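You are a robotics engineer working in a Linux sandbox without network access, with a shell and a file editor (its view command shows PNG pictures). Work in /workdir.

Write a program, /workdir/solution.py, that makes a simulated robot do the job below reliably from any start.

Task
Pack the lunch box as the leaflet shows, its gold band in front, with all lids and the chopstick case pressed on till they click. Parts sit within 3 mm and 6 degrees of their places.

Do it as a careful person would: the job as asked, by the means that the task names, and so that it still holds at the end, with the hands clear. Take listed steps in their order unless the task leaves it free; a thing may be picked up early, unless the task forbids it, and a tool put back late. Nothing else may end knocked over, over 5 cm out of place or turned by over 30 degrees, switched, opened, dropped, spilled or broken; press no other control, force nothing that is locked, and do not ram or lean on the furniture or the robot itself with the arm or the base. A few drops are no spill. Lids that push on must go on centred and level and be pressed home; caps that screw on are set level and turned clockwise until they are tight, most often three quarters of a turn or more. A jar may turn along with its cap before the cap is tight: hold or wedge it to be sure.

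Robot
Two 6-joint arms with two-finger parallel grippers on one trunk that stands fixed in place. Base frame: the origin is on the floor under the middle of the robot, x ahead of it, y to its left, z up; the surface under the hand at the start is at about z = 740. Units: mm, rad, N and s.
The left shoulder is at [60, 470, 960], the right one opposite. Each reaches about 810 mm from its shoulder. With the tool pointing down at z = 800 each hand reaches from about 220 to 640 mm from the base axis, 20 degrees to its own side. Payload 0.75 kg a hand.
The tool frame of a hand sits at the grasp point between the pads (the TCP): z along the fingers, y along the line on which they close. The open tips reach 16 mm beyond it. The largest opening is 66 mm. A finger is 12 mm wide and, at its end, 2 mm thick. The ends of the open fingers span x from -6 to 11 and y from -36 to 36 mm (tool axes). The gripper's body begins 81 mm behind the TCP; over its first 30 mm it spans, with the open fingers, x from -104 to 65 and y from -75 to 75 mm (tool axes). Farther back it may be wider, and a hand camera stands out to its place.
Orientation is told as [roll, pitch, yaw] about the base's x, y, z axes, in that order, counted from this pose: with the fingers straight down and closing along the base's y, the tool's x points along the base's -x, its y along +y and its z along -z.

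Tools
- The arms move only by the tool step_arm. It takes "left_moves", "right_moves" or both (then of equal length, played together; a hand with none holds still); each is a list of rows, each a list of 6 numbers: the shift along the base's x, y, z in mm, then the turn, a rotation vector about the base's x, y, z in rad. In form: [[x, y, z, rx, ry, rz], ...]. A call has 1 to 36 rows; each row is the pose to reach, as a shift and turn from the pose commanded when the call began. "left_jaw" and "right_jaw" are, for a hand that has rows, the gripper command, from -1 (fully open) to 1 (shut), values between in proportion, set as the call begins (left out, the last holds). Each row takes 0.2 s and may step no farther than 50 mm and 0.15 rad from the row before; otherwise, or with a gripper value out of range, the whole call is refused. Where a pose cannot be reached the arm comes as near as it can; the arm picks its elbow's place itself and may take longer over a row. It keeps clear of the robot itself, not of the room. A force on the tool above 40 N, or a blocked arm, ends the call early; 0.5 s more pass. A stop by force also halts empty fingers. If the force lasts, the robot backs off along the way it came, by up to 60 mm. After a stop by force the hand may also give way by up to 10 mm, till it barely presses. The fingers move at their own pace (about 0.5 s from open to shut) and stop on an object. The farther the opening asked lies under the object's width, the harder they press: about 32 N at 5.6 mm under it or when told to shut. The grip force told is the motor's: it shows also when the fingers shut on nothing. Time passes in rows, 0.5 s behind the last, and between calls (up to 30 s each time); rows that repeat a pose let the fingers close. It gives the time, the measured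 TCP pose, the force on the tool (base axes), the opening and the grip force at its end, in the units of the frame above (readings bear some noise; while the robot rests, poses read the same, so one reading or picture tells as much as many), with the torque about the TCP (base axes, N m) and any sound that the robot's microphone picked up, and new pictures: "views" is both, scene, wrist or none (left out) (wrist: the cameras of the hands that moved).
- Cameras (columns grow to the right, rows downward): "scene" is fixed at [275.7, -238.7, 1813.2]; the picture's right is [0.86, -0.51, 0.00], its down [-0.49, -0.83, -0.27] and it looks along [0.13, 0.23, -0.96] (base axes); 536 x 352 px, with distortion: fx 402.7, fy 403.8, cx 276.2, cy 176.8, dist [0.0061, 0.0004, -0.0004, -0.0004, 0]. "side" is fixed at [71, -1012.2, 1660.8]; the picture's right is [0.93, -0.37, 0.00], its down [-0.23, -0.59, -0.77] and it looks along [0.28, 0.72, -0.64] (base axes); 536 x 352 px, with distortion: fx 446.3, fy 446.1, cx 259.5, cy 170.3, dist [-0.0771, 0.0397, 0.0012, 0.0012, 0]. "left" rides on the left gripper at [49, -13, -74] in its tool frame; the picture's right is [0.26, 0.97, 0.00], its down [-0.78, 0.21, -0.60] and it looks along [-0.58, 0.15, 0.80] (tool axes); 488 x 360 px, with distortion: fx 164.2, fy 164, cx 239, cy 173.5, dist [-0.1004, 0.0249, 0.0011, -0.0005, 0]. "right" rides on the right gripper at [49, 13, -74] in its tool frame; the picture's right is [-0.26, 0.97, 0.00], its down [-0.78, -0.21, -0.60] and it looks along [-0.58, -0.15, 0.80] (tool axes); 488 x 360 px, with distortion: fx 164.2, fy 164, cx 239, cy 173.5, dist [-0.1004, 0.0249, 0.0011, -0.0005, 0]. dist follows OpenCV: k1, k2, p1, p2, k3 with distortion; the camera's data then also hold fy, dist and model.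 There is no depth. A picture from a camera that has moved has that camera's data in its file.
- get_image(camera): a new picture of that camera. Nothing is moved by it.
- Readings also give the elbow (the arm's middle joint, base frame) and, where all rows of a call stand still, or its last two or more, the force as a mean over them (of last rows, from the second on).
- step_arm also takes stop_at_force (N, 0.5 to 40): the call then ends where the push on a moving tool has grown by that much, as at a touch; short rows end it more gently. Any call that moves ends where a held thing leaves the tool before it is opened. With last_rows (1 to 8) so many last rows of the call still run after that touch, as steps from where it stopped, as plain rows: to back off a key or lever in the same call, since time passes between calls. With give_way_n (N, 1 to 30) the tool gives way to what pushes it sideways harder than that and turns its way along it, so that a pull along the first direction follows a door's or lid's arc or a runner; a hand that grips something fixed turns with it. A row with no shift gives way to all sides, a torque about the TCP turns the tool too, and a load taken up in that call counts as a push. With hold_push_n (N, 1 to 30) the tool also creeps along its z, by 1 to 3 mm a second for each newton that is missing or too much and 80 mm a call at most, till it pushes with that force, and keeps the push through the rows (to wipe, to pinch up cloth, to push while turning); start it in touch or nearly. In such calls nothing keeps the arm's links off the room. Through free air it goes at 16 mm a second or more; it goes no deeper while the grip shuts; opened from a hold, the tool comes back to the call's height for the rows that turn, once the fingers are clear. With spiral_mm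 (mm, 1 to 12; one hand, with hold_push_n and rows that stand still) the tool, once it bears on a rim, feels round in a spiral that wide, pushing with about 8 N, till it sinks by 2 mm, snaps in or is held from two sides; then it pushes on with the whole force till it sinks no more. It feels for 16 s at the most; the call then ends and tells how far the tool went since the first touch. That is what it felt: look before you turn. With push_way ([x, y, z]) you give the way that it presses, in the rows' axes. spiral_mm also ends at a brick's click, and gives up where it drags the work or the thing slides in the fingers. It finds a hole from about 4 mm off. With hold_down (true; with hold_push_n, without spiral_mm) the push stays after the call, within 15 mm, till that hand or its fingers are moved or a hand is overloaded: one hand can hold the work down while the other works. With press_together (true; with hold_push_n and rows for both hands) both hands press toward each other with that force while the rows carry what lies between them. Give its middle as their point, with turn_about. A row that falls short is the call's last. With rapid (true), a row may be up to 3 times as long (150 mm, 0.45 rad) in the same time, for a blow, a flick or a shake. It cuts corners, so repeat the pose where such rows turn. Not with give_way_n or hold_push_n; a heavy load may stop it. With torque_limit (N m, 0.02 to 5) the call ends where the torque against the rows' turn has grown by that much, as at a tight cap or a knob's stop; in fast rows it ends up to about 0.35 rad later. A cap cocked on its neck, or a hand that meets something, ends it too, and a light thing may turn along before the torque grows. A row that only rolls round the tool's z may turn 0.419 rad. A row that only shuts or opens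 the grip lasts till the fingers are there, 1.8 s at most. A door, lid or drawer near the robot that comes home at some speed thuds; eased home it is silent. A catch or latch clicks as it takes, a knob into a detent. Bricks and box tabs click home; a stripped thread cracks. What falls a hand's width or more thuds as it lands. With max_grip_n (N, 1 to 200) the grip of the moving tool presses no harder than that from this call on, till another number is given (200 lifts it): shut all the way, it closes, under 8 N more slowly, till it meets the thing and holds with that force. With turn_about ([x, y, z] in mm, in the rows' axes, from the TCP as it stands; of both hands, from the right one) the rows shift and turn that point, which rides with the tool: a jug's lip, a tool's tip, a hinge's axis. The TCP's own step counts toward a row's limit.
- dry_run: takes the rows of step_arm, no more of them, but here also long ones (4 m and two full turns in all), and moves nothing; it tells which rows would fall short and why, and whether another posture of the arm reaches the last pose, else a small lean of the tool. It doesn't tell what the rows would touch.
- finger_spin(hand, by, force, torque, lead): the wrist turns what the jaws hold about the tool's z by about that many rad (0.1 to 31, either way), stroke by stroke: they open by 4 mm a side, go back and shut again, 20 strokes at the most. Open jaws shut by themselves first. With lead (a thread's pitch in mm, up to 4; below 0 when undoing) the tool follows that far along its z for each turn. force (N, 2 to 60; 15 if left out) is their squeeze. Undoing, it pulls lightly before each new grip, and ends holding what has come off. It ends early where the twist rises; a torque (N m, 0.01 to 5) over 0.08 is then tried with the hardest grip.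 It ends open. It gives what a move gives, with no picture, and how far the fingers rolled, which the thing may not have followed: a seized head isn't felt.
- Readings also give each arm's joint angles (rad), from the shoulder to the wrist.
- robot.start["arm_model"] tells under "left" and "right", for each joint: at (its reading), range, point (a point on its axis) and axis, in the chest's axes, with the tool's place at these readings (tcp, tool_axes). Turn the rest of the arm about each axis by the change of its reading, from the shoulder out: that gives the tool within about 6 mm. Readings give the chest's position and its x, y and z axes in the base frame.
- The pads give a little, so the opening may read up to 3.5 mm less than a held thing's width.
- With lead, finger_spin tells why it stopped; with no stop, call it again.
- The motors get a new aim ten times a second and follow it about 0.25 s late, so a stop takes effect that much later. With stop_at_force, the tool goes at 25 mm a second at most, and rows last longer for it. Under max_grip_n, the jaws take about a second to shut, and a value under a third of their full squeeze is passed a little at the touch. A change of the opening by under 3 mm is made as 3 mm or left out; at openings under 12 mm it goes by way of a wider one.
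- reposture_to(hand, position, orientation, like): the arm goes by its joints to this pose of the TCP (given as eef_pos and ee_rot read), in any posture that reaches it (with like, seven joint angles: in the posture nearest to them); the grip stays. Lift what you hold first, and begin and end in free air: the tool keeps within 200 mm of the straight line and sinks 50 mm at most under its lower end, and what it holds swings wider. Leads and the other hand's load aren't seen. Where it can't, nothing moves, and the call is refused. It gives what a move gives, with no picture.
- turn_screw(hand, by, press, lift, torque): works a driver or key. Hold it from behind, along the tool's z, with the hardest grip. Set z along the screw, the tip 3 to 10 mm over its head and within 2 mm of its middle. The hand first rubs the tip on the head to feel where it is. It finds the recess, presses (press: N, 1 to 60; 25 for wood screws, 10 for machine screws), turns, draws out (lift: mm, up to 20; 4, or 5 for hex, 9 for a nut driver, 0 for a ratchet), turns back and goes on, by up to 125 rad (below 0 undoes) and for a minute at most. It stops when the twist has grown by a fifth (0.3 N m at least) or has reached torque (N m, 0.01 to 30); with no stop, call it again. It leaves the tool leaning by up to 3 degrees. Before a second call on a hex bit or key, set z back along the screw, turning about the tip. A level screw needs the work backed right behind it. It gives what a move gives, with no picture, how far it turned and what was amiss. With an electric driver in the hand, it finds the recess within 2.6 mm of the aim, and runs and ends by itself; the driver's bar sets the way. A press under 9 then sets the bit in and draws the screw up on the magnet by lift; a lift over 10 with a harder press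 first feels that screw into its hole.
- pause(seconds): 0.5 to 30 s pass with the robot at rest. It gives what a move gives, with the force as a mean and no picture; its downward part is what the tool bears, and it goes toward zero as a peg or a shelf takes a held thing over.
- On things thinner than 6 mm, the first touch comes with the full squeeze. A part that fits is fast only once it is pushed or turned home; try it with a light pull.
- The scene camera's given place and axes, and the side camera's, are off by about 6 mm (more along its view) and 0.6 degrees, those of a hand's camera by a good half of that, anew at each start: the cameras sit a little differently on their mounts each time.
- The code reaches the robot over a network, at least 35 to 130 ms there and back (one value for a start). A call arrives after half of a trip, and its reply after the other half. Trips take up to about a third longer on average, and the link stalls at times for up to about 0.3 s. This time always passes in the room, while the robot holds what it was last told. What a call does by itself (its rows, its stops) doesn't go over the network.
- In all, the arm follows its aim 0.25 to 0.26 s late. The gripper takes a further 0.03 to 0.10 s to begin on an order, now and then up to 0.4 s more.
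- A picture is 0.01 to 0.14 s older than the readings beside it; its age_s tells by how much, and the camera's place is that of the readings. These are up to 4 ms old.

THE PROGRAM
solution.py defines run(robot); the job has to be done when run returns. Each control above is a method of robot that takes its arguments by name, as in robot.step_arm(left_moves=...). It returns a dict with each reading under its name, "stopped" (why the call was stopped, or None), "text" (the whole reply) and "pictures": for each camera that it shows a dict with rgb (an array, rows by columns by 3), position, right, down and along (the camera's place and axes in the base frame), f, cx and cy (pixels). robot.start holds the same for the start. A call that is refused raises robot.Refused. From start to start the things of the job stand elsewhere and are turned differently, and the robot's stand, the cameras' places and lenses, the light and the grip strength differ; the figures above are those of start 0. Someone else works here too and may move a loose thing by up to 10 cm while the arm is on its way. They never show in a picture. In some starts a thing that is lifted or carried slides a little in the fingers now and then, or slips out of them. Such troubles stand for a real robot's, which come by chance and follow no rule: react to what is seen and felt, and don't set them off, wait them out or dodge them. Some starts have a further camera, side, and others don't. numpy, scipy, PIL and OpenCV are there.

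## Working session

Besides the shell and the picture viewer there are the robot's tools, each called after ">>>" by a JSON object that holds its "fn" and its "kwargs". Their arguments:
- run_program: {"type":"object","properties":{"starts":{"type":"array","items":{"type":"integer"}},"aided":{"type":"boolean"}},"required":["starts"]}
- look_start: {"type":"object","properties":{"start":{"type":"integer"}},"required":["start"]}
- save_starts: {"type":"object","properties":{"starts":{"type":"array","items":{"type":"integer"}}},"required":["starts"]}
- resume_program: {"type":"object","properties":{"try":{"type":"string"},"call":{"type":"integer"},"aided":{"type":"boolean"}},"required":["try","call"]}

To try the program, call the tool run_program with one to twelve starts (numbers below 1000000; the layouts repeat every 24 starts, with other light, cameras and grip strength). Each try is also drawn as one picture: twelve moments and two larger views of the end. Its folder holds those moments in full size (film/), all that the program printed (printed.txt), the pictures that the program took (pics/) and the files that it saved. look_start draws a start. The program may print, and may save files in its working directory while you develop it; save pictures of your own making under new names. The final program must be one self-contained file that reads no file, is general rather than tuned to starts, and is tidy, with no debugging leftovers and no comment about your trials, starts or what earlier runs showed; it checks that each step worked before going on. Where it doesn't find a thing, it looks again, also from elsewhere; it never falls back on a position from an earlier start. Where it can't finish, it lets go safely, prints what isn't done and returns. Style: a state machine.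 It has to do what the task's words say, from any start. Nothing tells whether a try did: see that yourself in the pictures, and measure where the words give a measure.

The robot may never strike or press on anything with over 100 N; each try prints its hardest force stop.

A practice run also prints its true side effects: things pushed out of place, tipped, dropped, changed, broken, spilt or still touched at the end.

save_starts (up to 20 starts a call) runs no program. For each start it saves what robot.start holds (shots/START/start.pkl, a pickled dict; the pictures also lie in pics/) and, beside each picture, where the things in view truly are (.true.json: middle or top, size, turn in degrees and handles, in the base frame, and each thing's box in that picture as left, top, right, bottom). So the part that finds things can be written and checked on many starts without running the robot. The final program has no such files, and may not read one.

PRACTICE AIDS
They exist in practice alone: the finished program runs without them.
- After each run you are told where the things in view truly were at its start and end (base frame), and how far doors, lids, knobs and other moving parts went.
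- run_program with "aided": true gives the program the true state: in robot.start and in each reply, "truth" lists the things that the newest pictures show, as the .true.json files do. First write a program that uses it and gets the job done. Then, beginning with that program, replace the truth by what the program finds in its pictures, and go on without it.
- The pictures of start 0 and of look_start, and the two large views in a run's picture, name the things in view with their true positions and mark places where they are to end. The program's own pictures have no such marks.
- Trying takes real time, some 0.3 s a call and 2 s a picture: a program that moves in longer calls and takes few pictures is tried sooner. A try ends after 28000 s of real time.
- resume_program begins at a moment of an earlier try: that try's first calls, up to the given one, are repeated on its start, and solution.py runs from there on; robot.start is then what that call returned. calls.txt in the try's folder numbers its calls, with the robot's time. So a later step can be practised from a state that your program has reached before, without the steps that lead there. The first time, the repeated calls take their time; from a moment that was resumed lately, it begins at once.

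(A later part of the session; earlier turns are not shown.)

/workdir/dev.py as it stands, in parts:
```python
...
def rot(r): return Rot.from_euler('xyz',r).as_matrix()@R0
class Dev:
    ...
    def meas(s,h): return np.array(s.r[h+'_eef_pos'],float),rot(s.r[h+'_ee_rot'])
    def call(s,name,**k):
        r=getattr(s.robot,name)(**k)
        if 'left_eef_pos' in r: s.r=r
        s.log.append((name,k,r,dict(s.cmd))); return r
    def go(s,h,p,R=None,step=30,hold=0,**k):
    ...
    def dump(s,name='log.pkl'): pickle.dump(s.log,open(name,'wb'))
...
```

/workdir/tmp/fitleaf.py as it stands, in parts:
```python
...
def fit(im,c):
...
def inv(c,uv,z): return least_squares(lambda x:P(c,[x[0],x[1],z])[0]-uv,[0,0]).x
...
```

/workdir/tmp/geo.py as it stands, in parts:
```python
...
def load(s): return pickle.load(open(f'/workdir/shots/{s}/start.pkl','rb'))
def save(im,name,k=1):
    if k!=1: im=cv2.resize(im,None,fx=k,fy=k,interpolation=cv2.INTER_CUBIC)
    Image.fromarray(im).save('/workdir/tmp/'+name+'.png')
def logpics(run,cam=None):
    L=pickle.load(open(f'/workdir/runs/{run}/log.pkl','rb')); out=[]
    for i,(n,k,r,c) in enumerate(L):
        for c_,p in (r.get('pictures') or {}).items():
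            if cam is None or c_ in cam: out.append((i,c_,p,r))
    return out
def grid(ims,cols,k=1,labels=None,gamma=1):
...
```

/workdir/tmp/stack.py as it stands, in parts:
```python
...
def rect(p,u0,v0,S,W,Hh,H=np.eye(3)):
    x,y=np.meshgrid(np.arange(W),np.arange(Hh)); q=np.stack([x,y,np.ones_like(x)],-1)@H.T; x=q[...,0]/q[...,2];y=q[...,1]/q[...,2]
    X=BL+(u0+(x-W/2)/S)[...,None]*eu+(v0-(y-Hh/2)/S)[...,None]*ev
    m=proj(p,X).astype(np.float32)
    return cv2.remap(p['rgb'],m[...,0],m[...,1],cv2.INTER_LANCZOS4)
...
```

>>> {"fn": "run_program", "kwargs": {"starts": [58]}}

```text
start 58: the program ran to its end; ended at 40 s after 21 calls; force stops 0; side effects: none; picture: runs/006_start58/film.png
truly, at the start (base frame, mm): lunch box middle [423.0, -122.0, 767.0], turned -90.0 degrees; long divider middle [552.0, 129.0, 767.0], turned -102.0 degrees; short divider middle [505.0, 139.0, 767.0], turned -102.0 degrees; small croquette middle [309.0, 222.0, 757.0], turned -86.0 degrees; small croquette middle [389.0, 228.0, 757.0], turned -86.0 degrees; chicken bite middle [315.0, 153.0, 760.0], turned -86.0 degrees; chicken bite middle [395.0, 159.0, 760.0], turned -86.0 degrees; rice roll slice middle [320.0, 86.0, 755.0], turned -86.0 degrees; rice roll slice middle [400.0, 92.0, 755.0], turned -86.0 degrees; kimchi cup middle [267.0, -6.0, 754.0], turned -3.0 degrees; kimchi cup middle [249.0, -112.0, 754.0], turned -117.0 degrees; cup lid middle [255.0, -197.0, 745.0], turned -112.0 degrees; cup lid middle [279.0, -276.0, 745.0], turned -109.0 degrees; lunch box lid middle [481.0, -387.0, 757.0], turned -97.0 degrees; chopstick case middle [298.0, -422.0, 749.0], turned -58.0 degrees; steel food tray middle [355.0, 157.0, 745.0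], turned -86.0 degrees
truly, at the end (base frame, mm): lunch box middle [484.0, -120.0, 767.0], turned -90.0 degrees; long divider middle [552.0, 129.0, 767.0], turned -102.0 degrees; short divider middle [505.0, 139.0, 767.0], turned -102.0 degrees; small croquette middle [309.0, 222.0, 757.0], turned -86.0 degrees; small croquette middle [389.0, 228.0, 757.0], turned -86.0 degrees; chicken bite middle [315.0, 153.0, 760.0], turned -86.0 degrees; chicken bite middle [395.0, 159.0, 760.0], turned -86.0 degrees; rice roll slice middle [320.0, 86.0, 755.0], turned -86.0 degrees; rice roll slice middle [400.0, 92.0, 755.0], turned -86.0 degrees; kimchi cup middle [267.0, -6.0, 754.0], turned -3.0 degrees; kimchi cup middle [249.0, -112.0, 754.0], turned -117.0 degrees; cup lid middle [255.0, -197.0, 745.0], turned -112.0 degrees; cup lid middle [279.0, -276.0, 745.0], turned -109.0 degrees; lunch box lid middle [481.0, -387.0, 757.0], turned -97.0 degrees; chopstick case middle [298.0, -422.0, 749.0], turned -58.0 degrees; leaflet middle [729.0, -86.0, 873.0], turned -83.0 degrees
16 right t 30.8 cmd [ 423 -234  850] err [-3.7 -0.3 -5.2] [-0.29  1.03 -0.11] F [10.4, 7.5, -3.0] w 32.7 0.1 None
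17 right t 32.0 cmd [ 423 -234  785] err [-2.   0.7  6. ] [ 0.52 -0.4   0.12] F [1.0, 0.7, 3.5] w 32.7 0.1 None
18 right t 33.9 cmd [ 423 -234  785] err [-2.1  0.8  4.4] [ 0.58 -0.51  0.86] F [2.6, 2.5, 5.9] w 9.9 30.5 None
19 right t 36.4 cmd [ 493 -234  788] err [-11.1   4.4   1.2] [0.4  0.18 1.6 ] F [-13.7, -5.8, 5.0] w 9.9 29.9 None
20 right t 38.9 cmd [ 493 -234  788] err [-10.9   4.6   1.2] [0.51 0.12 2.  ] F [2.9, 1.9, 0.3] w 32.7 0.1 None
21 right t 40.3 cmd [ 493 -234  900] err [ -7.   -1.2 -13.2] [-0.4   1.78  0.24] F [0.8, 1.0, -5.3] w 32.7 0.1 None
```

```bash
cd /workdir/tmp; python3 -c "
from geo import *
P=logpics('006_start58',('right',))
print([(p[0],p[3]['right_gripper_width']) for p in P])
Q=[P[i] for i in (0,2,4,5,8,9)]
save(grid([p[2]['rgb'] for p in Q],3,1.1,[p[0] for p in Q],.6),'a')
exec(open('fitleaf.py').read().split('for GROW')[0]); GROW=3
p=[p[2] for p in logpics('006_start58',('left',)) if p[0]==4][0]
im=rect(p,60,130,15,1650,1500).astype(float)
save(np.clip(im*1.3,0,255).astype(np.uint8),'b',.5)
"
```

```text
[(0, 66.1), (9, 66.1), (10, 50.2), (11, 33.1), (12, 16.0), (13, 4.2), (14, 0.0), (15, 65.7), (16, 32.7), (17, 32.7), (18, 9.9), (19, 9.9), (20, 32.7), (21, 32.7)]
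```

View /workdir/tmp/a.png

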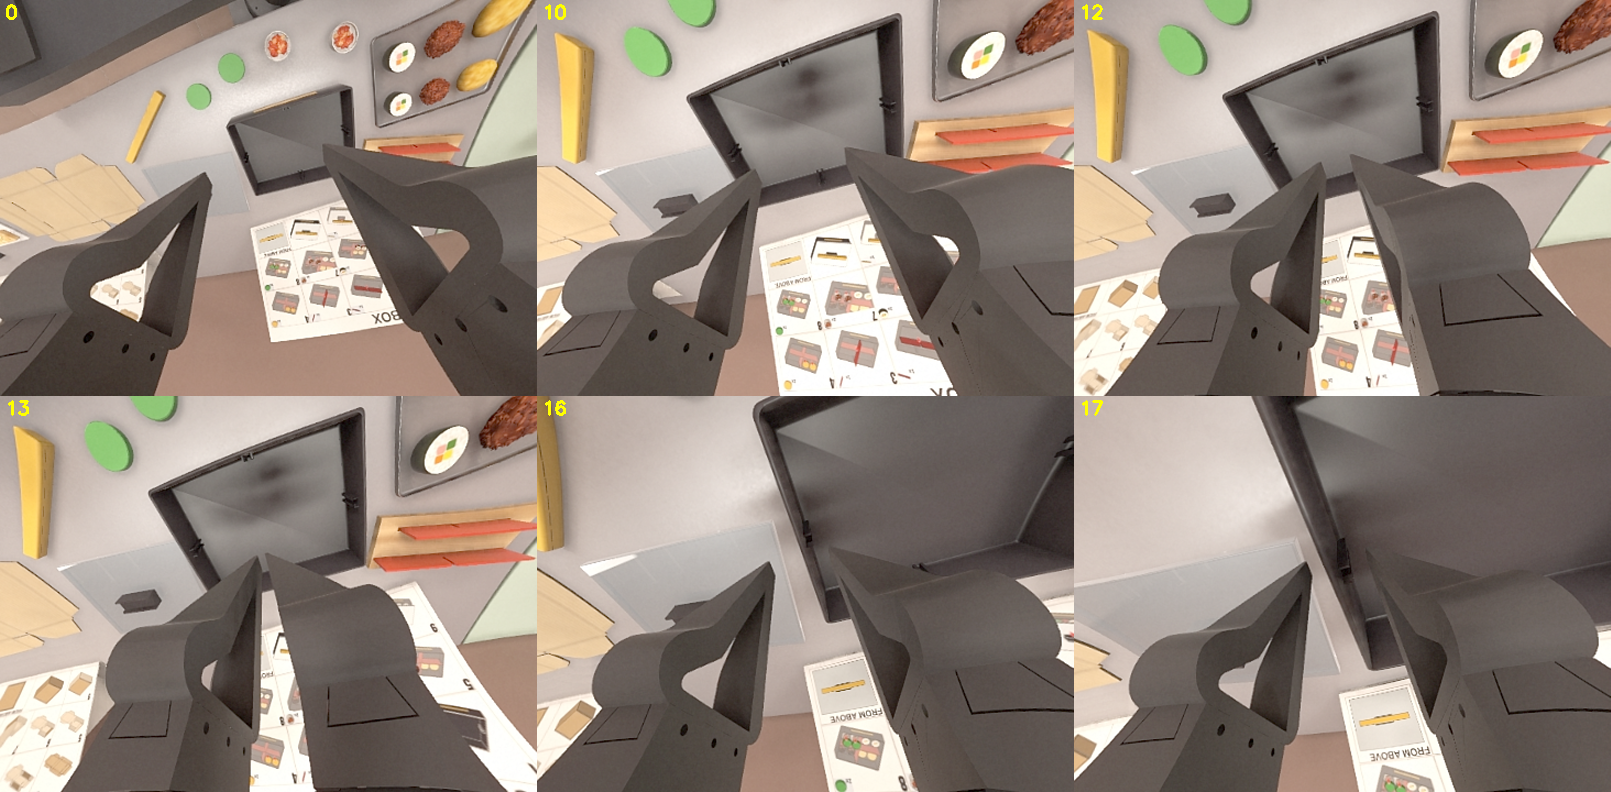

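View /workdir/tmp/b.png

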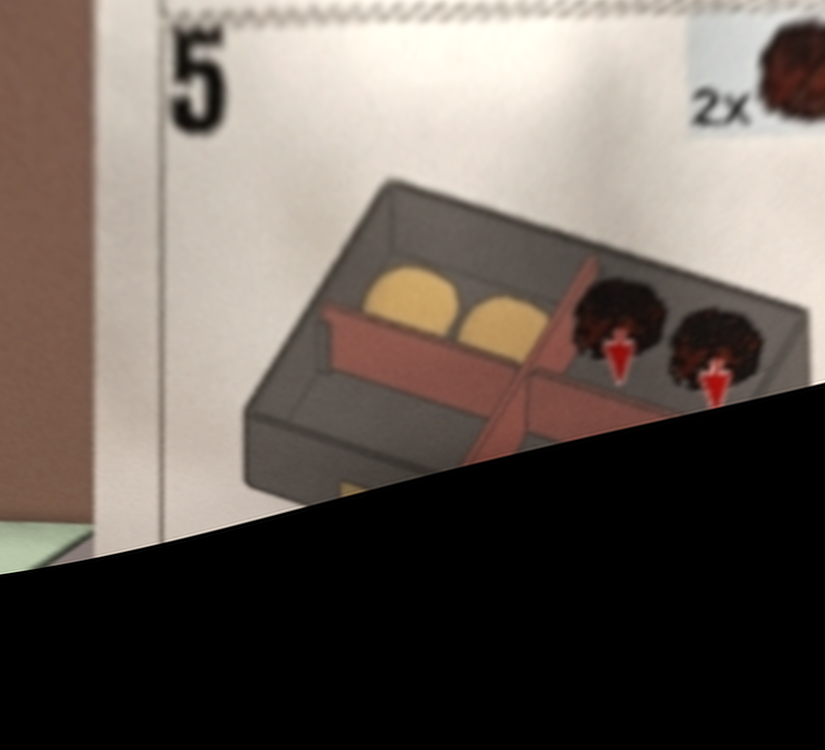

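```bash
cd /workdir/tmp; cat > f5.py <<'E'
exec(open('fitleaf.py').read().split('for GROW')[0]); GROW=3
np.set_printoptions(suppress=True,precision=1)
def arrows(p,u,v,tag):
    im=rect(p,u,v-8,15,1650,1500).astype(float)
    ref=np.array(Image.open('pan8.png')).astype(np.float32).mean(2)
    f=lambda g:cv2.GaussianBlur((g>0.55*np.percentile(g,90)+10).astype(np.float32),(0,0),10)
    g=im.max(2); m=np.zeros((1500,1650),np.float32); c=np.load('c8.npy')
    hull=cv2.convexHull(P(c,np.array([[x,y,z] for x in(-114,114) for y in(-86,86) for z in(0,54)])).astype(np.int32)); cv2.fillConvexPoly(m,hull,1)
    rr=cv2.matchTemplate(cv2.copyMakeBorder(-im.min(2).astype(np.float32),300,300,300,300,cv2.BORDER_REPLICATE),m[300:1200,350:1520],cv2.TM_CCOEFF_NORMED); yy,xx=np.unravel_index(rr.argmax(),rr.shape)
    c[6:8]+=[xx-650,yy-600]; c=fit(im,fit(im,c))
    R,G,B=im.transpose(2,0,1); mm=((R>2.0*G)&(R>2.0*B)&(R>.45*np.percentile(R,90))).astype(np.uint8)
    n,l,st,ce=cv2.connectedComponentsWithStats(cv2.morphologyEx(mm,cv2.MORPH_OPEN,np.ones((9,9))))
    zz=inv(c,P(c,[0,0,20])[0],0); out=[]
    for k in range(1,n):
        if 900<st[k,4]<5000:
            q=inv(c,ce[k],0); y=42.25 if tag in(4,5) else -42.25
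            t=(q[1]-y)/zz[1]; out.append((round(q[0]-t*zz[0],1),round(t*20)))
    print(tag,'azimuth',np.degrees(np.arctan2(-zz[0],zz[1])).round(1),out)
for i in (2,3): arrows([p[2] for p in logpics('006_start58',('left',)) if p[0]==i][0],60,138,5)
for s in (58,34):
  L={p[0]:p[2] for p in logpics(f'005_start{s}',('right',))}
  for i in (3,4,5): arrows(L[i],360,222,4)
  for i in (16,17,18): arrows(L[i],160,138,6)
  for i in (22,23,24): arrows(L[i],360,138,8)
E
python3 f5.py 2>&1 | tail -22
```

```text
5 azimuth -169.1 [(np.float64(-69.0), -9), (np.float64(-19.8), -28)]
5 azimuth 12.2 [(np.float64(13.1), 29), (np.float64(88.7), 19)]
4 azimuth 25.5 [(np.float64(-81.9), 25), (np.float64(-30.9), 24)]
4 azimuth 24.5 [(np.float64(-81.3), 26), (np.float64(-30.1), 25)]
4 azimuth 24.9 [(np.float64(-82.1), 24), (np.float64(-30.5), 26)]
6 azimuth 24.6 [(np.float64(-81.4), 25), (np.float64(-29.9), 25)]
6 azimuth 25.3 [(np.float64(-81.1), 24), (np.float64(-29.6), 23)]
6 azimuth 24.9 [(np.float64(-80.8), 24), (np.float64(-29.8), 24)]
8 azimuth 25.0 [(np.float64(-216.7), 219), (np.float64(29.7), 39), (np.float64(81.0), 39)]
8 azimuth 25.1 [(np.float64(31.1), 39), (np.float64(82.3), 39)]
8 azimuth 24.4 [(np.float64(-221.3), 215), (np.float64(30.4), 38), (np.float64(81.6), 38)]
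4 azimuth 25.3 [(np.float64(-81.3), 26), (np.float64(-30.7), 24)]
4 azimuth 25.1 [(np.float64(-81.6), 25), (np.float64(-30.2), 25)]
4 azimuth 25.6 [(np.float64(-82.1), 25), (np.float64(-30.6), 25)]
6 azimuth 24.3 [(np.float64(-80.8), 25), (np.float64(-30.0), 24)]
6 azimuth 25.3 [(np.float64(-81.2), 25), (np.float64(-30.3), 25)]
6 azimuth 24.9 [(np.float64(-80.8), 23), (np.float64(-29.8), 23)]
8 azimuth 24.4 [(np.float64(-225.4), 213), (np.float64(29.8), 39), (np.float64(81.4), 39)]
8 azimuth 25.4 [(np.float64(-224.1), 214), (np.float64(30.2), 39), (np.float64(81.7), 39)]
8 azimuth 25.3 [(np.float64(-223.3), 212), (np.float64(30.2), 39), (np.float64(81.6), 39)]
```

```bash
cd /workdir; cat > kin.py <<'E'
import numpy as np
from scipy.spatial.transform import Rotation as Rot
def expm(w):
    t=np.linalg.norm(w)
    if t<1e-12: return np.eye(3)
    k=np.array([[0,-w[2],w[1]],[w[2],0,-w[0]],[-w[1],w[0],0]])/t
    return np.eye(3)+np.sin(t)*k+(1-np.cos(t))*k@k
def logm(R): return Rot.from_matrix(R).as_rotvec()
IDX=[0,1,3,4,5,6]
class Kin:
    def __init__(s,m):
        s.at=np.array(m['at'])[IDX]; s.pt=np.array(m['point'])[IDX]+[0,0,960]; s.ax=np.array(m['axis'])[IDX]; s.ax/=np.linalg.norm(s.ax,axis=1)[:,None]
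        s.p=np.array(m['tcp'])+[0,0,960]; s.R=Rot.from_matrix(np.array(m['tool_axes']).T).as_matrix()
    def fk(s,q,full=False):
        R=np.eye(3);t=np.zeros(3);A=[];P=[]
        for a,p,d in zip(s.ax,s.pt,q-s.at):
            A.append(R@a);P.append(R@p+t); E=expm(a*d); t=t+R@(p-E@p); R=R@E
        p=R@s.p+t; A=np.array(A);P=np.array(P)
        J=np.vstack([np.cross(A,p-P).T,A.T])
        return (p,R@s.R,J,A,P) if full else (p,R@s.R,J)
    def ik(s,p,R,q):
        q=np.array(q,float)
        for _ in range(30):
            a,B,J=s.fk(q); e=np.r_[p-a,logm(R@B.T)]; dq=np.linalg.solve(J,e); q+=dq*min(1,.3/max(1e-9,abs(dq).max()))
            if abs(dq).max()<1e-7: break
        return q
E
cat > tmp/j1.py <<'E'
import sys; sys.path.insert(0,'/workdir')
from kin import *; from dev import rot; import pickle
np.set_printoptions(suppress=True,precision=1,linewidth=170)
L=pickle.load(open('/workdir/runs/004_start10/log.pkl','rb'))
for h in ('right',):
    k=Kin(L[0][2]['arm_model'][h])
    p,R,J,A,P=k.fk(np.zeros(6),True); print(np.round(P,2),A.round(3),p,R)
    for n,a,r,c in L[1:]:
        if n!='step_arm' or h+'_moves' not in a: continue
        q=np.array(r[h+'_joint angles'])[IDX]; p,R,J=k.fk(q)
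        qm=k.ik(np.array(r[h+'_eef_pos']),rot(r[h+'_ee_rot']),q)
        qc=k.ik(*c[h],q); tau=J.T@np.r_[np.array(r[h+'_force'])/1000,r[h+'_wrist_torque']]
        print('fk',p-r[h+'_eef_pos'],'dq',(qm-qc)*1000,'tau',np.round(tau*10,1))
E
python3 tmp/j1.py
```

```text
[[  60.  -470.   912. ]
 [  60.  -470.   960. ]
 [ 119.5 -470.  1260. ]
 [ 119.5 -470.  1460. ]
 [ 119.5 -470.  1560. ]
 [ 119.4 -470.  1664.9]] [[ 0.  0.  1.]
 [ 0.  1.  0.]
 [ 0.  1.  0.]
 [-0. -0.  1.]
 [-0.  1.  0.]
 [-0.  0.  1.]] [ 119.4 -470.  1759.9] [[ 1. -0. -0.]
 [ 0.  1.  0.]
 [ 0. -0.  1.]]
fk [-0.2  0.1 -0. ] dq [ 6.5  5.4 -9.7 -0.6  7.   6.7] tau [  4.3   0.8 -26.4   2.3 -16.8  -0. ]
fk [-0.4  0.3 -0.3] dq [  0.8 -17.8  27.3  -4.5 -13.8   0.3] tau [-1.8  5.5 29.7  0.  19.3  0. ]
fk [-0.6  0.2 -0.8] dq [ -0.1 -19.6  14.5  -4.   -5.5   1.5] tau [ -4.6 -14.7 -11.4  -1.3  -0.8   0.1]
fk [ 0.4 -0.1  0.5] dq [-6.2 -4.   4.  19.7 16.1 -7.3] tau [ 0.9  8.  26.8  1.2 15.4  0.6]
fk [ 0.3  0.4 -0.2] dq [  5.1   4.   -5.6 -20.1  22.    8.1] tau [-4.3  9.6 34.8 -0.8 24.1  0.2]
fk [ 0.  -0.1  0.5] dq [-2.7 12.   3.5  9.3 -0.8  1.8] tau [ -0.5   6.9 -15.   -0.2 -14.6   0.3]
fk [-0.2 -0.2 -0.2] dq [ -2.7 -15.9   1.1   9.7   8.1  -3.5] tau [  0.8 -15.3 -10.5   0.1   0.   -0.2]
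fk [0.3 0.1 0.1] dq [-2.4 13.  18.2  8.8 -7.2 -4.5] tau [-1.2 23.  15.2 -1.5 -0.7 -0.4]
fk [-0.3 -0.1 -0.2] dq [ -3.1 -18.2   8.9  10.8   0.5  -6.8] tau [ -2.8 -13.  -11.2  -1.5  -1.1  -0.3]
fk [-0.2  0.1  0.2] dq [-5.8 27.5 -9.3 20.1 32.1 -9.8] tau [ 1.6 19.3  8.7  1.6 -3.8  0.4]
fk [ 0.3  0.3 -0.1] dq [ -6.1  -6.5 -18.7  20.5  42.5 -15.3] tau [  4.1 -13.2  -8.4   1.7   0.6   0.2]
fk [-0.1 -0.1 -0.6] dq [-3.  24.1 -4.3 19.7 31.1 -9.8] tau [-1.2 19.1  4.8  0.7 -6.2  0.4]
fk [-0.1 -0.3 -0.2] dq [ -5.3  -5.6 -17.2  20.1  42.9 -16.7] tau [ 1.3 -9.3 -7.3 -0.4 -0.3 -0.3]
fk [ 0.2 -0.3 -0.1] dq [ -7.    1.3   1.   11.4   0.9 -15.8] tau [ -0.1  -0.3 -25.9  -1.2 -17.6  -0.7]
fk [-0.3  0.1  0.1] dq [-6.4 -9.5  2.8  3.5  6.9 -6.5] tau [  1.5   3.1 -23.1   1.4 -14.5   0.2]
fk [-0.1 -0.3 -0.5] dq [ -5.7 -36.5  14.9   2.2   1.8  -4.6] tau [ -0.4 -10.5 -13.5   0.3  -3.3   0.2]
fk [0.2 0.  0.1] dq [  2.3 -21.6  25.   -7.6 -12.5   6.1] tau [ 1.9  4.2 25.1  1.6 13.9  0.1]
fk [-0.  -0.1  0.1] dq [  2.1 -23.5  14.5 -10.   -7.2  10.9] tau [  2.9 -14.5  -9.8   2.2  -0.    0.6]
fk [-0.3  0.2 -0.2] dq [-2.4 -4.1  7.6  5.3  1.9 -2.4] tau [ 2.7 12.1  8.7  0.6 -4.4 -0.6]
```

```bash
cd /workdir; cat >> kin.py <<'E'
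SH={'left':np.array([60,470,960.]),'right':np.array([60,-470,960.])}
def Rz(a): c,s=np.cos(a),np.sin(a); return np.array([[c,-s,0],[s,c,0],[0,0,1.]])
def Ry(a): c,s=np.cos(a),np.sin(a); return np.array([[c,0,s],[0,1.,0],[-s,0,c]])
OFF=59.5
def fk(h,q,full=False):
    R1=Rz(q[0]); e=SH[h]+R1@Ry(q[1])@[OFF,0,300]; R3=R1@Ry(q[1]+q[2]); w=e+300*R3[:,2]
    R4=R3@Rz(q[3]); R=R4@Ry(q[4])@Rz(q[5]); p=w+200*R[:,2]
    if not full: return p,R
    A=np.array([[0,0,1.],R1[:,1],R1[:,1],R3[:,2],R4[:,1],R[:,2]]); P=np.array([SH[h],SH[h],e,w,w,w])
    return p,R,np.vstack([np.cross(A,p-P).T,A.T]),A,P
def ik(h,p,R):
    w=np.asarray(p,float)-200*R[:,2]-SH[h]; q1=np.arctan2(w[1],w[0]); r=np.hypot(w[0],w[1]); L=np.hypot(OFF,300); b=np.arctan2(OFF,300)
    c=(w@w-L*L-300**2)/(600*L); e=np.arccos(np.clip(c,-1,1)); q2=np.arctan2(r,w[2])-np.arctan2(300*np.sin(e),L+300*np.cos(e))-b; q3=e+b
    M=(Rz(q1)@Ry(q2+q3)).T@R
    return np.array([q1,q2,q3,np.arctan2(M[1,2],M[0,2]),np.arccos(M[2,2]),np.arctan2(M[2,1],-M[2,0])])
E
cat >> dev.py <<'E'
from kin import *
def qgo(s,h,qs,**k):
    "rows through joint targets qs (each one row)"
    p0,Ra=s.cmd[h]; rows=[]
    for q in qs:
        p,R=fk(h,q); rows.append([float(x) for x in np.r_[p-p0,logm(R@Ra.T)]])
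    s.cmd[h]=(p,R)
    return s.call('step_arm',**{h+'_moves':rows},**k)
def qto(s,h,q,**k):
    q0=ik(h,*s.cmd[h]); n=int(np.ceil(max(1,np.abs((q-q0)*[600/35,600/35,500/35,1/.09,1/.09,1/.11]).max(),np.linalg.norm(fk(h,q)[0]-s.cmd[h][0])/30,np.linalg.norm(logm(fk(h,q)[1]@s.cmd[h][1].T))/.1)))
    qs=[q0+(q-q0)*(i+1)/n for i in range(n)]
    while len(qs)>36: s.qgo(h,qs[:30]); qs=qs[30:]
    return s.qgo(h,qs,**k)
Dev.qgo=qgo; Dev.qto=qto
E
cat > solution.py <<'E'
import sys; sys.path.insert(0,'/workdir')
from dev import *
np.set_printoptions(suppress=True,precision=1,linewidth=170)
def run(robot):
    d=Dev(robot); d.verbose=False
    for h in d.cmd: d.cmd[h]=(d.cmd[h][0],rot([0,0,0]))
    d.go('left',[300,430,1000]); d.go('right',[300,-400,1000])
    f=open('fr.txt','w')
    def show(h,t): print(h,t,(ik(h,*d.meas(h))-ik(h,*d.cmd[h]))*1000,d.r[h+'_force'],file=f)
    for h,sg in (('right',-1),('left',1)):
        for p in ([330,sg*300,900],[400,sg*30,920]):
            q=ik(h,p,rot([0,0,0])); d.qto(h,q); show(h,'arrive')
            D=np.array([.04,.04,.06,.08,.08,.08])
            for s in (np.ones(6),np.array([1,-1,1,-1,1,-1])):
              for u in (1,-1):
                d.qto(h,q+u*s*D); d.qto(h,q); show(h,f'from {u*s}')
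            d.call('pause',seconds=3); show(h,'pause')
            for amp in (1,-1):
                A=np.array([.008,.02,.025,.03,.03,.02])*amp
                d.qgo(h,[q+A*(-1)**i*(1-i/12) for i in range(13)]); show(h,f'dither')
                d.qgo(h,[q+A*(-1)**(i//2)*(1-(i//2)/8) for i in range(17)]); show(h,f'dither2')
            d.qto(h,q-D); d.qto(h,q)
            for i in range(5):
                d.qgo(h,[q+.001*(i+1)]); show(h,'step+1')
        d.go(h,[300,sg*430,1000],rot([0,0,0]))
    d.dump()
E
```

```text
(no output)
```

>>> {"fn": "run_program", "kwargs": {"starts": [9,33]}}

```text
start 9: the program crashed; ended at 21 s after 13 calls; force stops 0; side effects: none; picture: runs/007_start9/film.png
truly, at the start (base frame, mm): lunch box middle [448.0, 20.0, 767.0], turned -90.0 degrees; long divider middle [515.0, 282.0, 767.0], turned -82.0 degrees; short divider middle [468.0, 276.0, 767.0], turned -82.0 degrees; small croquette middle [269.0, 342.0, 757.0], turned -83.0 degrees; small croquette middle [349.0, 352.0, 757.0], turned -83.0 degrees; chicken bite middle [279.0, 274.0, 760.0], turned -83.0 degrees; chicken bite middle [358.0, 284.0, 760.0], turned -83.0 degrees; rice roll slice middle [287.0, 207.0, 755.0], turned -83.0 degrees; rice roll slice middle [367.0, 217.0, 755.0], turned -83.0 degrees; kimchi cup middle [592.0, 98.0, 754.0], turned 165.0 degrees; kimchi cup middle [233.0, -200.0, 754.0], turned 63.0 degrees; cup lid middle [282.0, -30.0, 745.0], turned 63.0 degrees; cup lid middle [298.0, -124.0, 745.0], turned 149.0 degrees; lunch box lid middle [487.0, -251.0, 757.0], turned -88.0 degrees; chopstick case middle [317.0, -275.0, 749.0], turned -77.0 degrees; divider holder middle [491.0, 279.0, 747.0], turned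 -82.0 degrees
truly, at the end (base frame, mm): lunch box middle [448.0, 20.0, 767.0], turned -90.0 degrees; long divider middle [515.0, 282.0, 767.0], turned -82.0 degrees; short divider middle [468.0, 276.0, 767.0], turned -82.0 degrees; small croquette middle [269.0, 342.0, 757.0], turned -83.0 degrees; small croquette middle [349.0, 352.0, 757.0], turned -83.0 degrees; chicken bite middle [279.0, 274.0, 760.0], turned -83.0 degrees; chicken bite middle [358.0, 284.0, 760.0], turned -83.0 degrees; rice roll slice middle [287.0, 207.0, 755.0], turned -83.0 degrees; rice roll slice middle [367.0, 217.0, 755.0], turned -83.0 degrees; kimchi cup middle [592.0, 98.0, 754.0], turned 165.0 degrees; kimchi cup middle [233.0, -200.0, 754.0], turned 63.0 degrees; cup lid middle [282.0, -30.0, 745.0], turned 63.0 degrees; cup lid middle [298.0, -124.0, 745.0], turned 149.0 degrees; lunch box lid middle [487.0, -251.0, 757.0], turned -88.0 degrees; chopstick case middle [317.0, -275.0, 749.0], turned -77.0 degrees; pizza box lid flap middle [408.0, -430.0, 741.0], turned to 0.0 degrees (shut 90.0, open 0.0)
truly, parts that move: pizza box lid flap turns from 90 (shut) to 0 (open) degrees: 0 at the start, 0 to 0 on the way, 0 at the end
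Traceback (most recent call last):
  File "solution.py", line 20, in run
    d.qgo(h,[q+A*(-1)**i*(1-i/12) for i in range(13)]); show(h,f'dither')
    ~~~~~^^^^^^^^^^^^^^^^^^^^^^^^^^^^^^^^^^^^^^^^^^^^^
  File "/workdir/dev.py", line 36, in qgo
    return s.call('step_arm',**{h+'_moves':rows},**k)
           ~~~~~~^^^^^^^^^^^^^^^^^^^^^^^^^^^^^^^^^^^^
  File "/workdir/dev.py", line 12, in call
    r=getattr(s.robot,name)(**k)
Refused: row 2 steps farther than a row can; nothing moved

start 33: the program crashed; ended at 21 s after 13 calls; force stops 0; side effects: none; picture: runs/007_start33/film.png
truly, at the start (base frame, mm): lunch box middle [448.0, 20.0, 767.0], turned -90.0 degrees; long divider middle [515.0, 283.0, 767.0], turned -82.0 degrees; short divider middle [468.0, 276.0, 767.0], turned -82.0 degrees; small croquette middle [269.0, 342.0, 757.0], turned -83.0 degrees; small croquette middle [349.0, 352.0, 757.0], turned -83.0 degrees; chicken bite middle [279.0, 274.0, 760.0], turned -83.0 degrees; chicken bite middle [358.0, 284.0, 760.0], turned -83.0 degrees; rice roll slice middle [287.0, 207.0, 755.0], turned -83.0 degrees; rice roll slice middle [367.0, 217.0, 755.0], turned -83.0 degrees; kimchi cup middle [592.0, 98.0, 754.0], turned 165.0 degrees; kimchi cup middle [233.0, -200.0, 754.0], turned 63.0 degrees; cup lid middle [282.0, -30.0, 745.0], turned 63.0 degrees; cup lid middle [298.0, -124.0, 745.0], turned 149.0 degrees; lunch box lid middle [487.0, -251.0, 757.0], turned -88.0 degrees; chopstick case middle [318.0, -275.0, 749.0], turned -77.0 degrees; steel food tray middle [318.0, 280.0, 745.0], turned -83.0 degrees
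truly, at the end (base frame, mm): lunch box middle [448.0, 20.0, 767.0], turned -90.0 degrees; long divider middle [515.0, 283.0, 767.0], turned -82.0 degrees; short divider middle [468.0, 276.0, 767.0], turned -82.0 degrees; small croquette middle [269.0, 342.0, 757.0], turned -83.0 degrees; small croquette middle [349.0, 352.0, 757.0], turned -83.0 degrees; chicken bite middle [279.0, 274.0, 760.0], turned -83.0 degrees; chicken bite middle [358.0, 284.0, 760.0], turned -83.0 degrees; rice roll slice middle [287.0, 207.0, 755.0], turned -83.0 degrees; rice roll slice middle [367.0, 217.0, 755.0], turned -83.0 degrees; kimchi cup middle [592.0, 98.0, 754.0], turned 165.0 degrees; kimchi cup middle [233.0, -200.0, 754.0], turned 63.0 degrees; cup lid middle [282.0, -30.0, 745.0], turned 63.0 degrees; cup lid middle [298.0, -124.0, 745.0], turned 149.0 degrees; lunch box lid middle [487.0, -251.0, 757.0], turned -88.0 degrees; chopstick case middle [318.0, -275.0, 749.0], turned -77.0 degrees; pizza box lid flap middle [408.0, -429.0, 741.0], turned to 0.0 degrees (shut 90.0, open 0.0)
truly, parts that move: pizza box lid flap turns from 90 (shut) to 0 (open) degrees: 0 at the start, 0 to 0 on the way, 0 at the end
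Traceback (most recent call last):
  File "solution.py", line 20, in run
    d.qgo(h,[q+A*(-1)**i*(1-i/12) for i in range(13)]); show(h,f'dither')
    ~~~~~^^^^^^^^^^^^^^^^^^^^^^^^^^^^^^^^^^^^^^^^^^^^^
  File "/workdir/dev.py", line 36, in qgo
    return s.call('step_arm',**{h+'_moves':rows},**k)
           ~~~~~~^^^^^^^^^^^^^^^^^^^^^^^^^^^^^^^^^^^^
  File "/workdir/dev.py", line 12, in call
    r=getattr(s.robot,name)(**k)
Refused: row 2 steps farther than a row can; nothing moved
```

```bash
cd /workdir; cat runs/007_start9/fr.txt | head -45; echo; grep -v step runs/007_start33/fr.txt | head -20
```

```text
right arrive [ -3.5 -14.6 -19.1   7.9  35.4 -11.4] [1.2, 0.0, 3.5]
right from [1. 1. 1. 1. 1. 1.] [ 7.   2.5 -0.7  5.6 31.9  0.9] [1.0, 0.0, -4.3]
right from [-1. -1. -1. -1. -1. -1.] [ -7.4 -17.6 -17.7  -0.3  27.3 -10.3] [0.1, -0.2, 2.8]
right from [ 1 -1  1 -1  1 -1] [  2.9 -17.1  -3.3  -2.2  34.5 -12. ] [-5.2, -3.4, 0.5]
right from [-1  1 -1  1 -1  1] [ -3.6   1.1 -15.4   3.5  26.6  -2.4] [6.9, 3.1, -2.6]
right pause [ -4.5  -0.4 -12.7   5.6  26.6  -9.4] [5.2, 2.5, -2.0]

right arrive [ -4.1 -20.5  -9.3   5.8  30.2 -11. ] [1.1, 0.4, 3.7]
right from [1. 1. 1. 1. 1. 1.] [-1.3 -1.   4.5  9.8 32.5 -6.5] [1.8, 0.6, -3.9]
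right from [-1. -1. -1. -1. -1. -1.] [ -6.7 -19.5 -13.5   0.7  24.4 -16.1] [0.1, 0.4, 2.1]
right from [ 1 -1  1 -1  1 -1] [  0.3 -17.3  -1.    3.   37.8 -13.3] [-5.0, -3.2, -0.5]
right from [-1  1 -1  1 -1  1] [ -8.6   1.7 -13.   10.   21.3  -8.7] [6.8, 3.9, -2.8]
right pause [ -6.9   1.  -10.6   8.6  21.5  -8.3] [6.2, 3.2, -3.0]
```

```bash
cd /workdir; python3 - <<'E'
s=open('solution.py').read()
s=s.replace("A=np.array([.008,.02,.025,.03,.03,.02])*amp","A=np.array([.008,.018,-.02,.015,.015,.012])*amp")
s=s.replace("""            for i in range(5):
                d.qgo(h,[q+.001*(i+1)]); show(h,'step+1')
""","""            show(h,'from below')
            for i in range(3):
                d.call('pause',seconds=2); show(h,'pause2')
            for i in range(4):
                d.qgo(h,[q+.002*(i+1)]); show(h,'step+2')
""")
s=s.replace("""        d.go(h,[300,sg*430,1000],rot([0,0,0]))
""","""        rng=np.random.default_rng(5+sg); n=0
        while n<26:
            c=np.array([448,20,770.])+rng.uniform(-1,1,3)*[40,60,0]; yaw=rng.uniform(-2.2,2.2)-sg*.8; az=-sg*.8+rng.normal()*.5; t=rng.uniform(0,.55)
            R=expm(t*np.array([np.sin(az),-np.cos(az),0]))@rot([0,0,yaw])
            v=R@np.array([-.25,0,1.]); p=c-v*rng.uniform(170,290)/abs(v[2])-R@CAM[h]
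            q=ik(h,p,R)
            if q[2]<.5 or q[1]>1.15 or abs(q[5])>2.8 or q[4]>2.1 or p[2]<850 or p[0]>520: continue
            n+=1; d.qto(h,q); d.call('pause',seconds=.5); d.qgo(h,[q],views='wrist')
            if n%5==0:
                d.qto(h,q+[.04,-.04,-.04,.1,.1,.1]);d.qto(h,q); d.qgo(h,[q],views='wrist')
                d.qto(h,q-[.04,-.02,-.02,.1,.1,.1]);d.qto(h,q); d.qgo(h,[q],views='wrist')
        d.qto(h,ik(h,[300,sg*430,1000],rot([0,0,0])),views='scene')
""")
open('solution.py','w').write(s)
E
```

```text
(no output)
```

>>> {"fn": "run_program", "kwargs": {"starts": [9,33]}}

```text
start 9: the program ran to its end; ended at 541 s after 314 calls; force stops 0; side effects: none; picture: runs/008_start9/film.png
truly, at the start (base frame, mm): lunch box middle [448.0, 20.0, 767.0], turned -90.0 degrees; long divider middle [515.0, 282.0, 767.0], turned -82.0 degrees; short divider middle [468.0, 276.0, 767.0], turned -82.0 degrees; small croquette middle [269.0, 342.0, 757.0], turned -83.0 degrees; small croquette middle [349.0, 352.0, 757.0], turned -83.0 degrees; chicken bite middle [279.0, 274.0, 760.0], turned -83.0 degrees; chicken bite middle [358.0, 284.0, 760.0], turned -83.0 degrees; rice roll slice middle [287.0, 207.0, 755.0], turned -83.0 degrees; rice roll slice middle [367.0, 217.0, 755.0], turned -83.0 degrees; kimchi cup middle [592.0, 98.0, 754.0], turned 165.0 degrees; kimchi cup middle [233.0, -200.0, 754.0], turned 63.0 degrees; cup lid middle [282.0, -30.0, 745.0], turned 63.0 degrees; cup lid middle [298.0, -124.0, 745.0], turned 149.0 degrees; lunch box lid middle [487.0, -251.0, 757.0], turned -88.0 degrees; chopstick case middle [317.0, -275.0, 749.0], turned -77.0 degrees; divider holder middle [491.0, 279.0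, 747.0], turned -82.0 degrees
truly, at the end (base frame, mm): lunch box middle [448.0, 20.0, 767.0], turned -90.0 degrees; long divider middle [515.0, 282.0, 767.0], turned -82.0 degrees; short divider middle [468.0, 276.0, 767.0], turned -82.0 degrees; small croquette middle [269.0, 342.0, 757.0], turned -83.0 degrees; small croquette middle [349.0, 352.0, 757.0], turned -83.0 degrees; chicken bite middle [279.0, 274.0, 760.0], turned -83.0 degrees; chicken bite middle [358.0, 284.0, 760.0], turned -83.0 degrees; rice roll slice middle [287.0, 207.0, 755.0], turned -83.0 degrees; rice roll slice middle [367.0, 217.0, 755.0], turned -83.0 degrees; kimchi cup middle [592.0, 98.0, 754.0], turned 165.0 degrees; kimchi cup middle [233.0, -200.0, 754.0], turned 63.0 degrees; cup lid middle [282.0, -30.0, 745.0], turned 63.0 degrees; cup lid middle [298.0, -124.0, 745.0], turned 149.0 degrees; lunch box lid middle [487.0, -251.0, 757.0], turned -88.0 degrees; chopstick case middle [317.0, -275.0, 749.0], turned -77.0 degrees; pizza box left lid wing middle [312.0, -527.0, 741.0], turned to 0.0 degrees (shut 90.0, open 0.0)
truly, parts that move: pizza box lid flap turns from 90 (shut) to 0 (open) degrees: 0 at the start, 0 to 0 on the way, 0 at the end; pizza box left lid wing turns from 90 (shut) to 0 (open) degrees: 0 at the start, 0 to 0 on the way, 0 at the end

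start 33: the program ran to its end; ended at 541 s after 314 calls; force stops 0; side effects: none; picture: runs/008_start33/film.png
truly, at the start (base frame, mm): lunch box middle [448.0, 20.0, 767.0], turned -90.0 degrees; long divider middle [515.0, 283.0, 767.0], turned -82.0 degrees; short divider middle [468.0, 276.0, 767.0], turned -82.0 degrees; small croquette middle [269.0, 342.0, 757.0], turned -83.0 degrees; small croquette middle [349.0, 352.0, 757.0], turned -83.0 degrees; chicken bite middle [279.0, 274.0, 760.0], turned -83.0 degrees; chicken bite middle [358.0, 284.0, 760.0], turned -83.0 degrees; rice roll slice middle [287.0, 207.0, 755.0], turned -83.0 degrees; rice roll slice middle [367.0, 217.0, 755.0], turned -83.0 degrees; kimchi cup middle [592.0, 98.0, 754.0], turned 165.0 degrees; kimchi cup middle [233.0, -200.0, 754.0], turned 63.0 degrees; cup lid middle [282.0, -30.0, 745.0], turned 63.0 degrees; cup lid middle [298.0, -124.0, 745.0], turned 149.0 degrees; lunch box lid middle [487.0, -251.0, 757.0], turned -88.0 degrees; chopstick case middle [318.0, -275.0, 749.0], turned -77.0 degrees; steel food tray middle [318.0, 280.0, 745.0], turned -83.0 degrees
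truly, at the end (base frame, mm): lunch box middle [448.0, 20.0, 767.0], turned -90.0 degrees; long divider middle [515.0, 283.0, 767.0], turned -82.0 degrees; short divider middle [468.0, 276.0, 767.0], turned -82.0 degrees; small croquette middle [269.0, 342.0, 757.0], turned -83.0 degrees; small croquette middle [349.0, 352.0, 757.0], turned -83.0 degrees; chicken bite middle [279.0, 274.0, 760.0], turned -83.0 degrees; chicken bite middle [358.0, 284.0, 760.0], turned -83.0 degrees; rice roll slice middle [287.0, 207.0, 755.0], turned -83.0 degrees; rice roll slice middle [367.0, 217.0, 755.0], turned -83.0 degrees; kimchi cup middle [592.0, 98.0, 754.0], turned 165.0 degrees; kimchi cup middle [233.0, -200.0, 754.0], turned 63.0 degrees; cup lid middle [282.0, -30.0, 745.0], turned 63.0 degrees; cup lid middle [298.0, -124.0, 745.0], turned 149.0 degrees; lunch box lid middle [487.0, -251.0, 757.0], turned -88.0 degrees; chopstick case middle [318.0, -275.0, 749.0], turned -77.0 degrees; pizza box left lid wing middle [313.0, -527.0, 741.0], turned to 0.0 degrees (shut 90.0, open 0.0)
truly, parts that move: pizza box lid flap turns from 90 (shut) to 0 (open) degrees: 0 at the start, 0 to 0 on the way, 0 at the end; pizza box left lid wing turns from 90 (shut) to 0 (open) degrees: 0 at the start, 0 to 0 on the way, 0 at the end
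```

```bash
cd /workdir; cat runs/008_start9/fr.txt | sed -n '1,54p' | cut -c1-75
```

```text
right arrive [ -4.2 -17.3 -19.3   7.9  38.2 -11.2] [0.3, 1.2, 3.7]
right from [1. 1. 1. 1. 1. 1.] [ 5.4  4.4 -3.7  8.1 36.4  1. ] [0.9, 0.2, -
right from [-1. -1. -1. -1. -1. -1.] [ -8.4 -17.7 -16.5   3.9  26.3 -12.4] 
right from [ 1 -1  1 -1  1 -1] [  0.4 -15.4  -3.8  -1.   35.  -13.2] [-5.1,
right from [-1  1 -1  1 -1  1] [ -6.3   4.6 -16.3   6.6  24.6  -6.7] [7.0, 
right pause [ -5.6   3.1 -14.    5.7  24.4  -6.5] [6.2, 3.9, -2.6]
right dither [ -0.1  -4.  -12.5   4.9  32.7  -5.7] [-0.2, -0.4, -2.9]
right dither2 [ -2.5 -10.2 -12.9   9.3  32.3  -9.2] [2.5, 2.4, 0.4]
right dither [ -1.5 -10.3 -12.1   2.9  30.3  -7. ] [-2.3, -1.4, 1.1]
right dither2 [ -1.8  -6.7  -8.3   8.8  29.2 -11.2] [-2.5, -1.1, -1.5]
right from below [ -3.8 -18.3 -16.2   5.1  28.2  -9.3] [0.4, 0.5, 3.4]
right pause2 [ -0.6 -18.  -13.8   3.7  27.5  -5.4] [2.0, 1.1, 1.8]
right pause2 [ -1.1 -17.8 -12.9   4.9  28.1  -6.6] [0.3, -0.7, 2.3]
right pause2 [  0.6 -17.8 -12.1   2.9  28.4  -3.9] [0.2, -0.6, 1.9]
right step+2 [ -2.  -18.4 -13.5   3.2  25.5  -6.6] [-0.9, -0.9, 1.2]
right step+2 [ -3.1 -18.3 -15.4   6.4  26.7 -10.3] [0.7, 0.2, 2.9]
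right step+2 [ -4.  -19.8 -12.2   4.6  24.8  -9.4] [1.1, 0.5, 2.0]
right step+2 [ -3.  -20.7 -11.6   2.6  22.7  -6.4] [1.9, 0.0, 1.7]
right arrive [ -1.8   8.2 -24.2   3.1  29.8  -6.9] [-10.3, -14.1, -2.4]
right from [1. 1. 1. 1. 1. 1.] [  2.4  37.3 -24.5   3.8  34.4  -3.2] [1.6, 
right from [-1. -1. -1. -1. -1. -1.] [ -3.6  14.4 -30.7   1.6  24.   -6.6] 
right from [ 1 -1  1 -1  1 -1] [  1.4   5.2 -21.6  -3.3  35.3  -3.7] [-9.2,
right from [-1  1 -1  1 -1  1] [ -2.3  43.1 -43.1   8.4  26.8  -2.6] [12.6,
right pause [ -2.1  36.9 -35.1   8.1  28.6  -2.4] [10.4, 14.9, 0.7]
right dither [  0.1  30.2 -28.4   3.   28.4  -7.2] [11.2, 14.6, 0.6]
right dither2 [  1.8  25.6 -24.8   3.9  25.   -3.5] [9.8, 13.6, 1.1]
right dither [ -0.5  22.7 -25.9   3.4  29.9  -1.7] [1.1, 1.4, -1.4]
right dither2 [ -0.9  20.9 -21.3   3.5  23.5  -8. ] [1.4, 1.9, -1.3]
right from below [ -2.9   1.7 -23.8  -1.6  20.9  -7.9] [0.3, 1.9, 2.9]
right pause2 [ -2.6   4.8 -26.9  -0.3  25.7  -7.6] [-0.4, -1.0, 1.3]
right pause2 [ -2.6   3.1 -21.8  -0.3  22.3  -7.6] [-1.1, -1.6, 1.2]
right pause2 [ -2.2   4.6 -22.8  -0.7  24.   -7.2] [-0.9, -2.1, 0.9]
right step+2 [ -3.6   3.5 -15.1  -1.1  19.   -6.7] [3.7, 5.6, 3.4]
right step+2 [-3.6  0.5 -7.4 -2.4 19.  -6.8] [-8.1, -10.3, -2.3]
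right step+2 [ -3.2   1.2 -14.4  -2.7  20.5  -4.4] [-4.0, -4.8, 0.7]
right step+2 [ -4.    1.7 -13.2   3.   22.5  -6.4] [-9.8, -13.6, -2.6]
left arrive [ 3.2 -0.4 -3.7 -0.2 25.1  7.4] [-5.6, 3.8, -0.3]
left from [1. 1. 1. 1. 1. 1.] [ 5.1 13.5  0.6  5.  24.9  9.9] [0.5, -1.2, -
left from [-1. -1. -1. -1. -1. -1.] [ -2.2  -9.  -15.7   0.2  18.8  -2.2] [
left from [ 1 -1  1 -1  1 -1] [ 4.3 -4.1 -0.6  3.1 23.  -5.2] [-6.3, 4.0, 0
left from [-1  1 -1  1 -1  1] [ -7.3   8.9 -16.2  12.7  20.1  -3.8] [7.2, -
left pause [ -1.4   8.8 -14.9   4.4  22.6  -1.6] [5.3, -3.1, -1.4]
left dither [  1.3   6.4 -10.5   2.1  27.7   2.4] [0.4, 0.7, -2.8]
left dither2 [  1.9   4.7 -11.3   1.2  23.8   1.3] [1.4, -1.5, -2.0]
left dither [ 1.2  3.1 -6.9  1.2 21.  -1.3] [3.5, -1.7, 0.1]
left dither2 [ 1.4  1.7 -5.6  1.5 18.8  2.7] [-1.8, 0.5, -1.3]
left from below [ -3.   -0.2 -16.9   1.2  11.8  -3.6] [1.7, -1.1, 3.0]
left pause2 [ -3.4   0.7 -13.5   3.2  12.1  -5.1] [0.5, 0.0, 1.7]
left pause2 [ -2.6   1.  -12.2   2.   12.3  -3.6] [-0.4, -0.6, 1.6]
left pause2 [ -2.3   2.  -12.3   1.7  13.6  -3.1] [0.5, -1.1, 1.7]
left step+2 [ -2.   -0.8 -12.9  -0.2  14.6  -0.9] [-0.7, -0.5, 1.1]
left step+2 [ -1.5  -2.6 -13.1  -1.4  13.4  -0.9] [1.6, -0.9, 2.4]
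left step+2 [ -2.7  -3.7 -12.3   3.5  17.1  -2.5] [-1.8, 0.5, 2.3]
left step+2 [ -3.7  -3.2 -15.3   0.5  22.5  -2.9] [-0.5, 0.1, 1.2]
```

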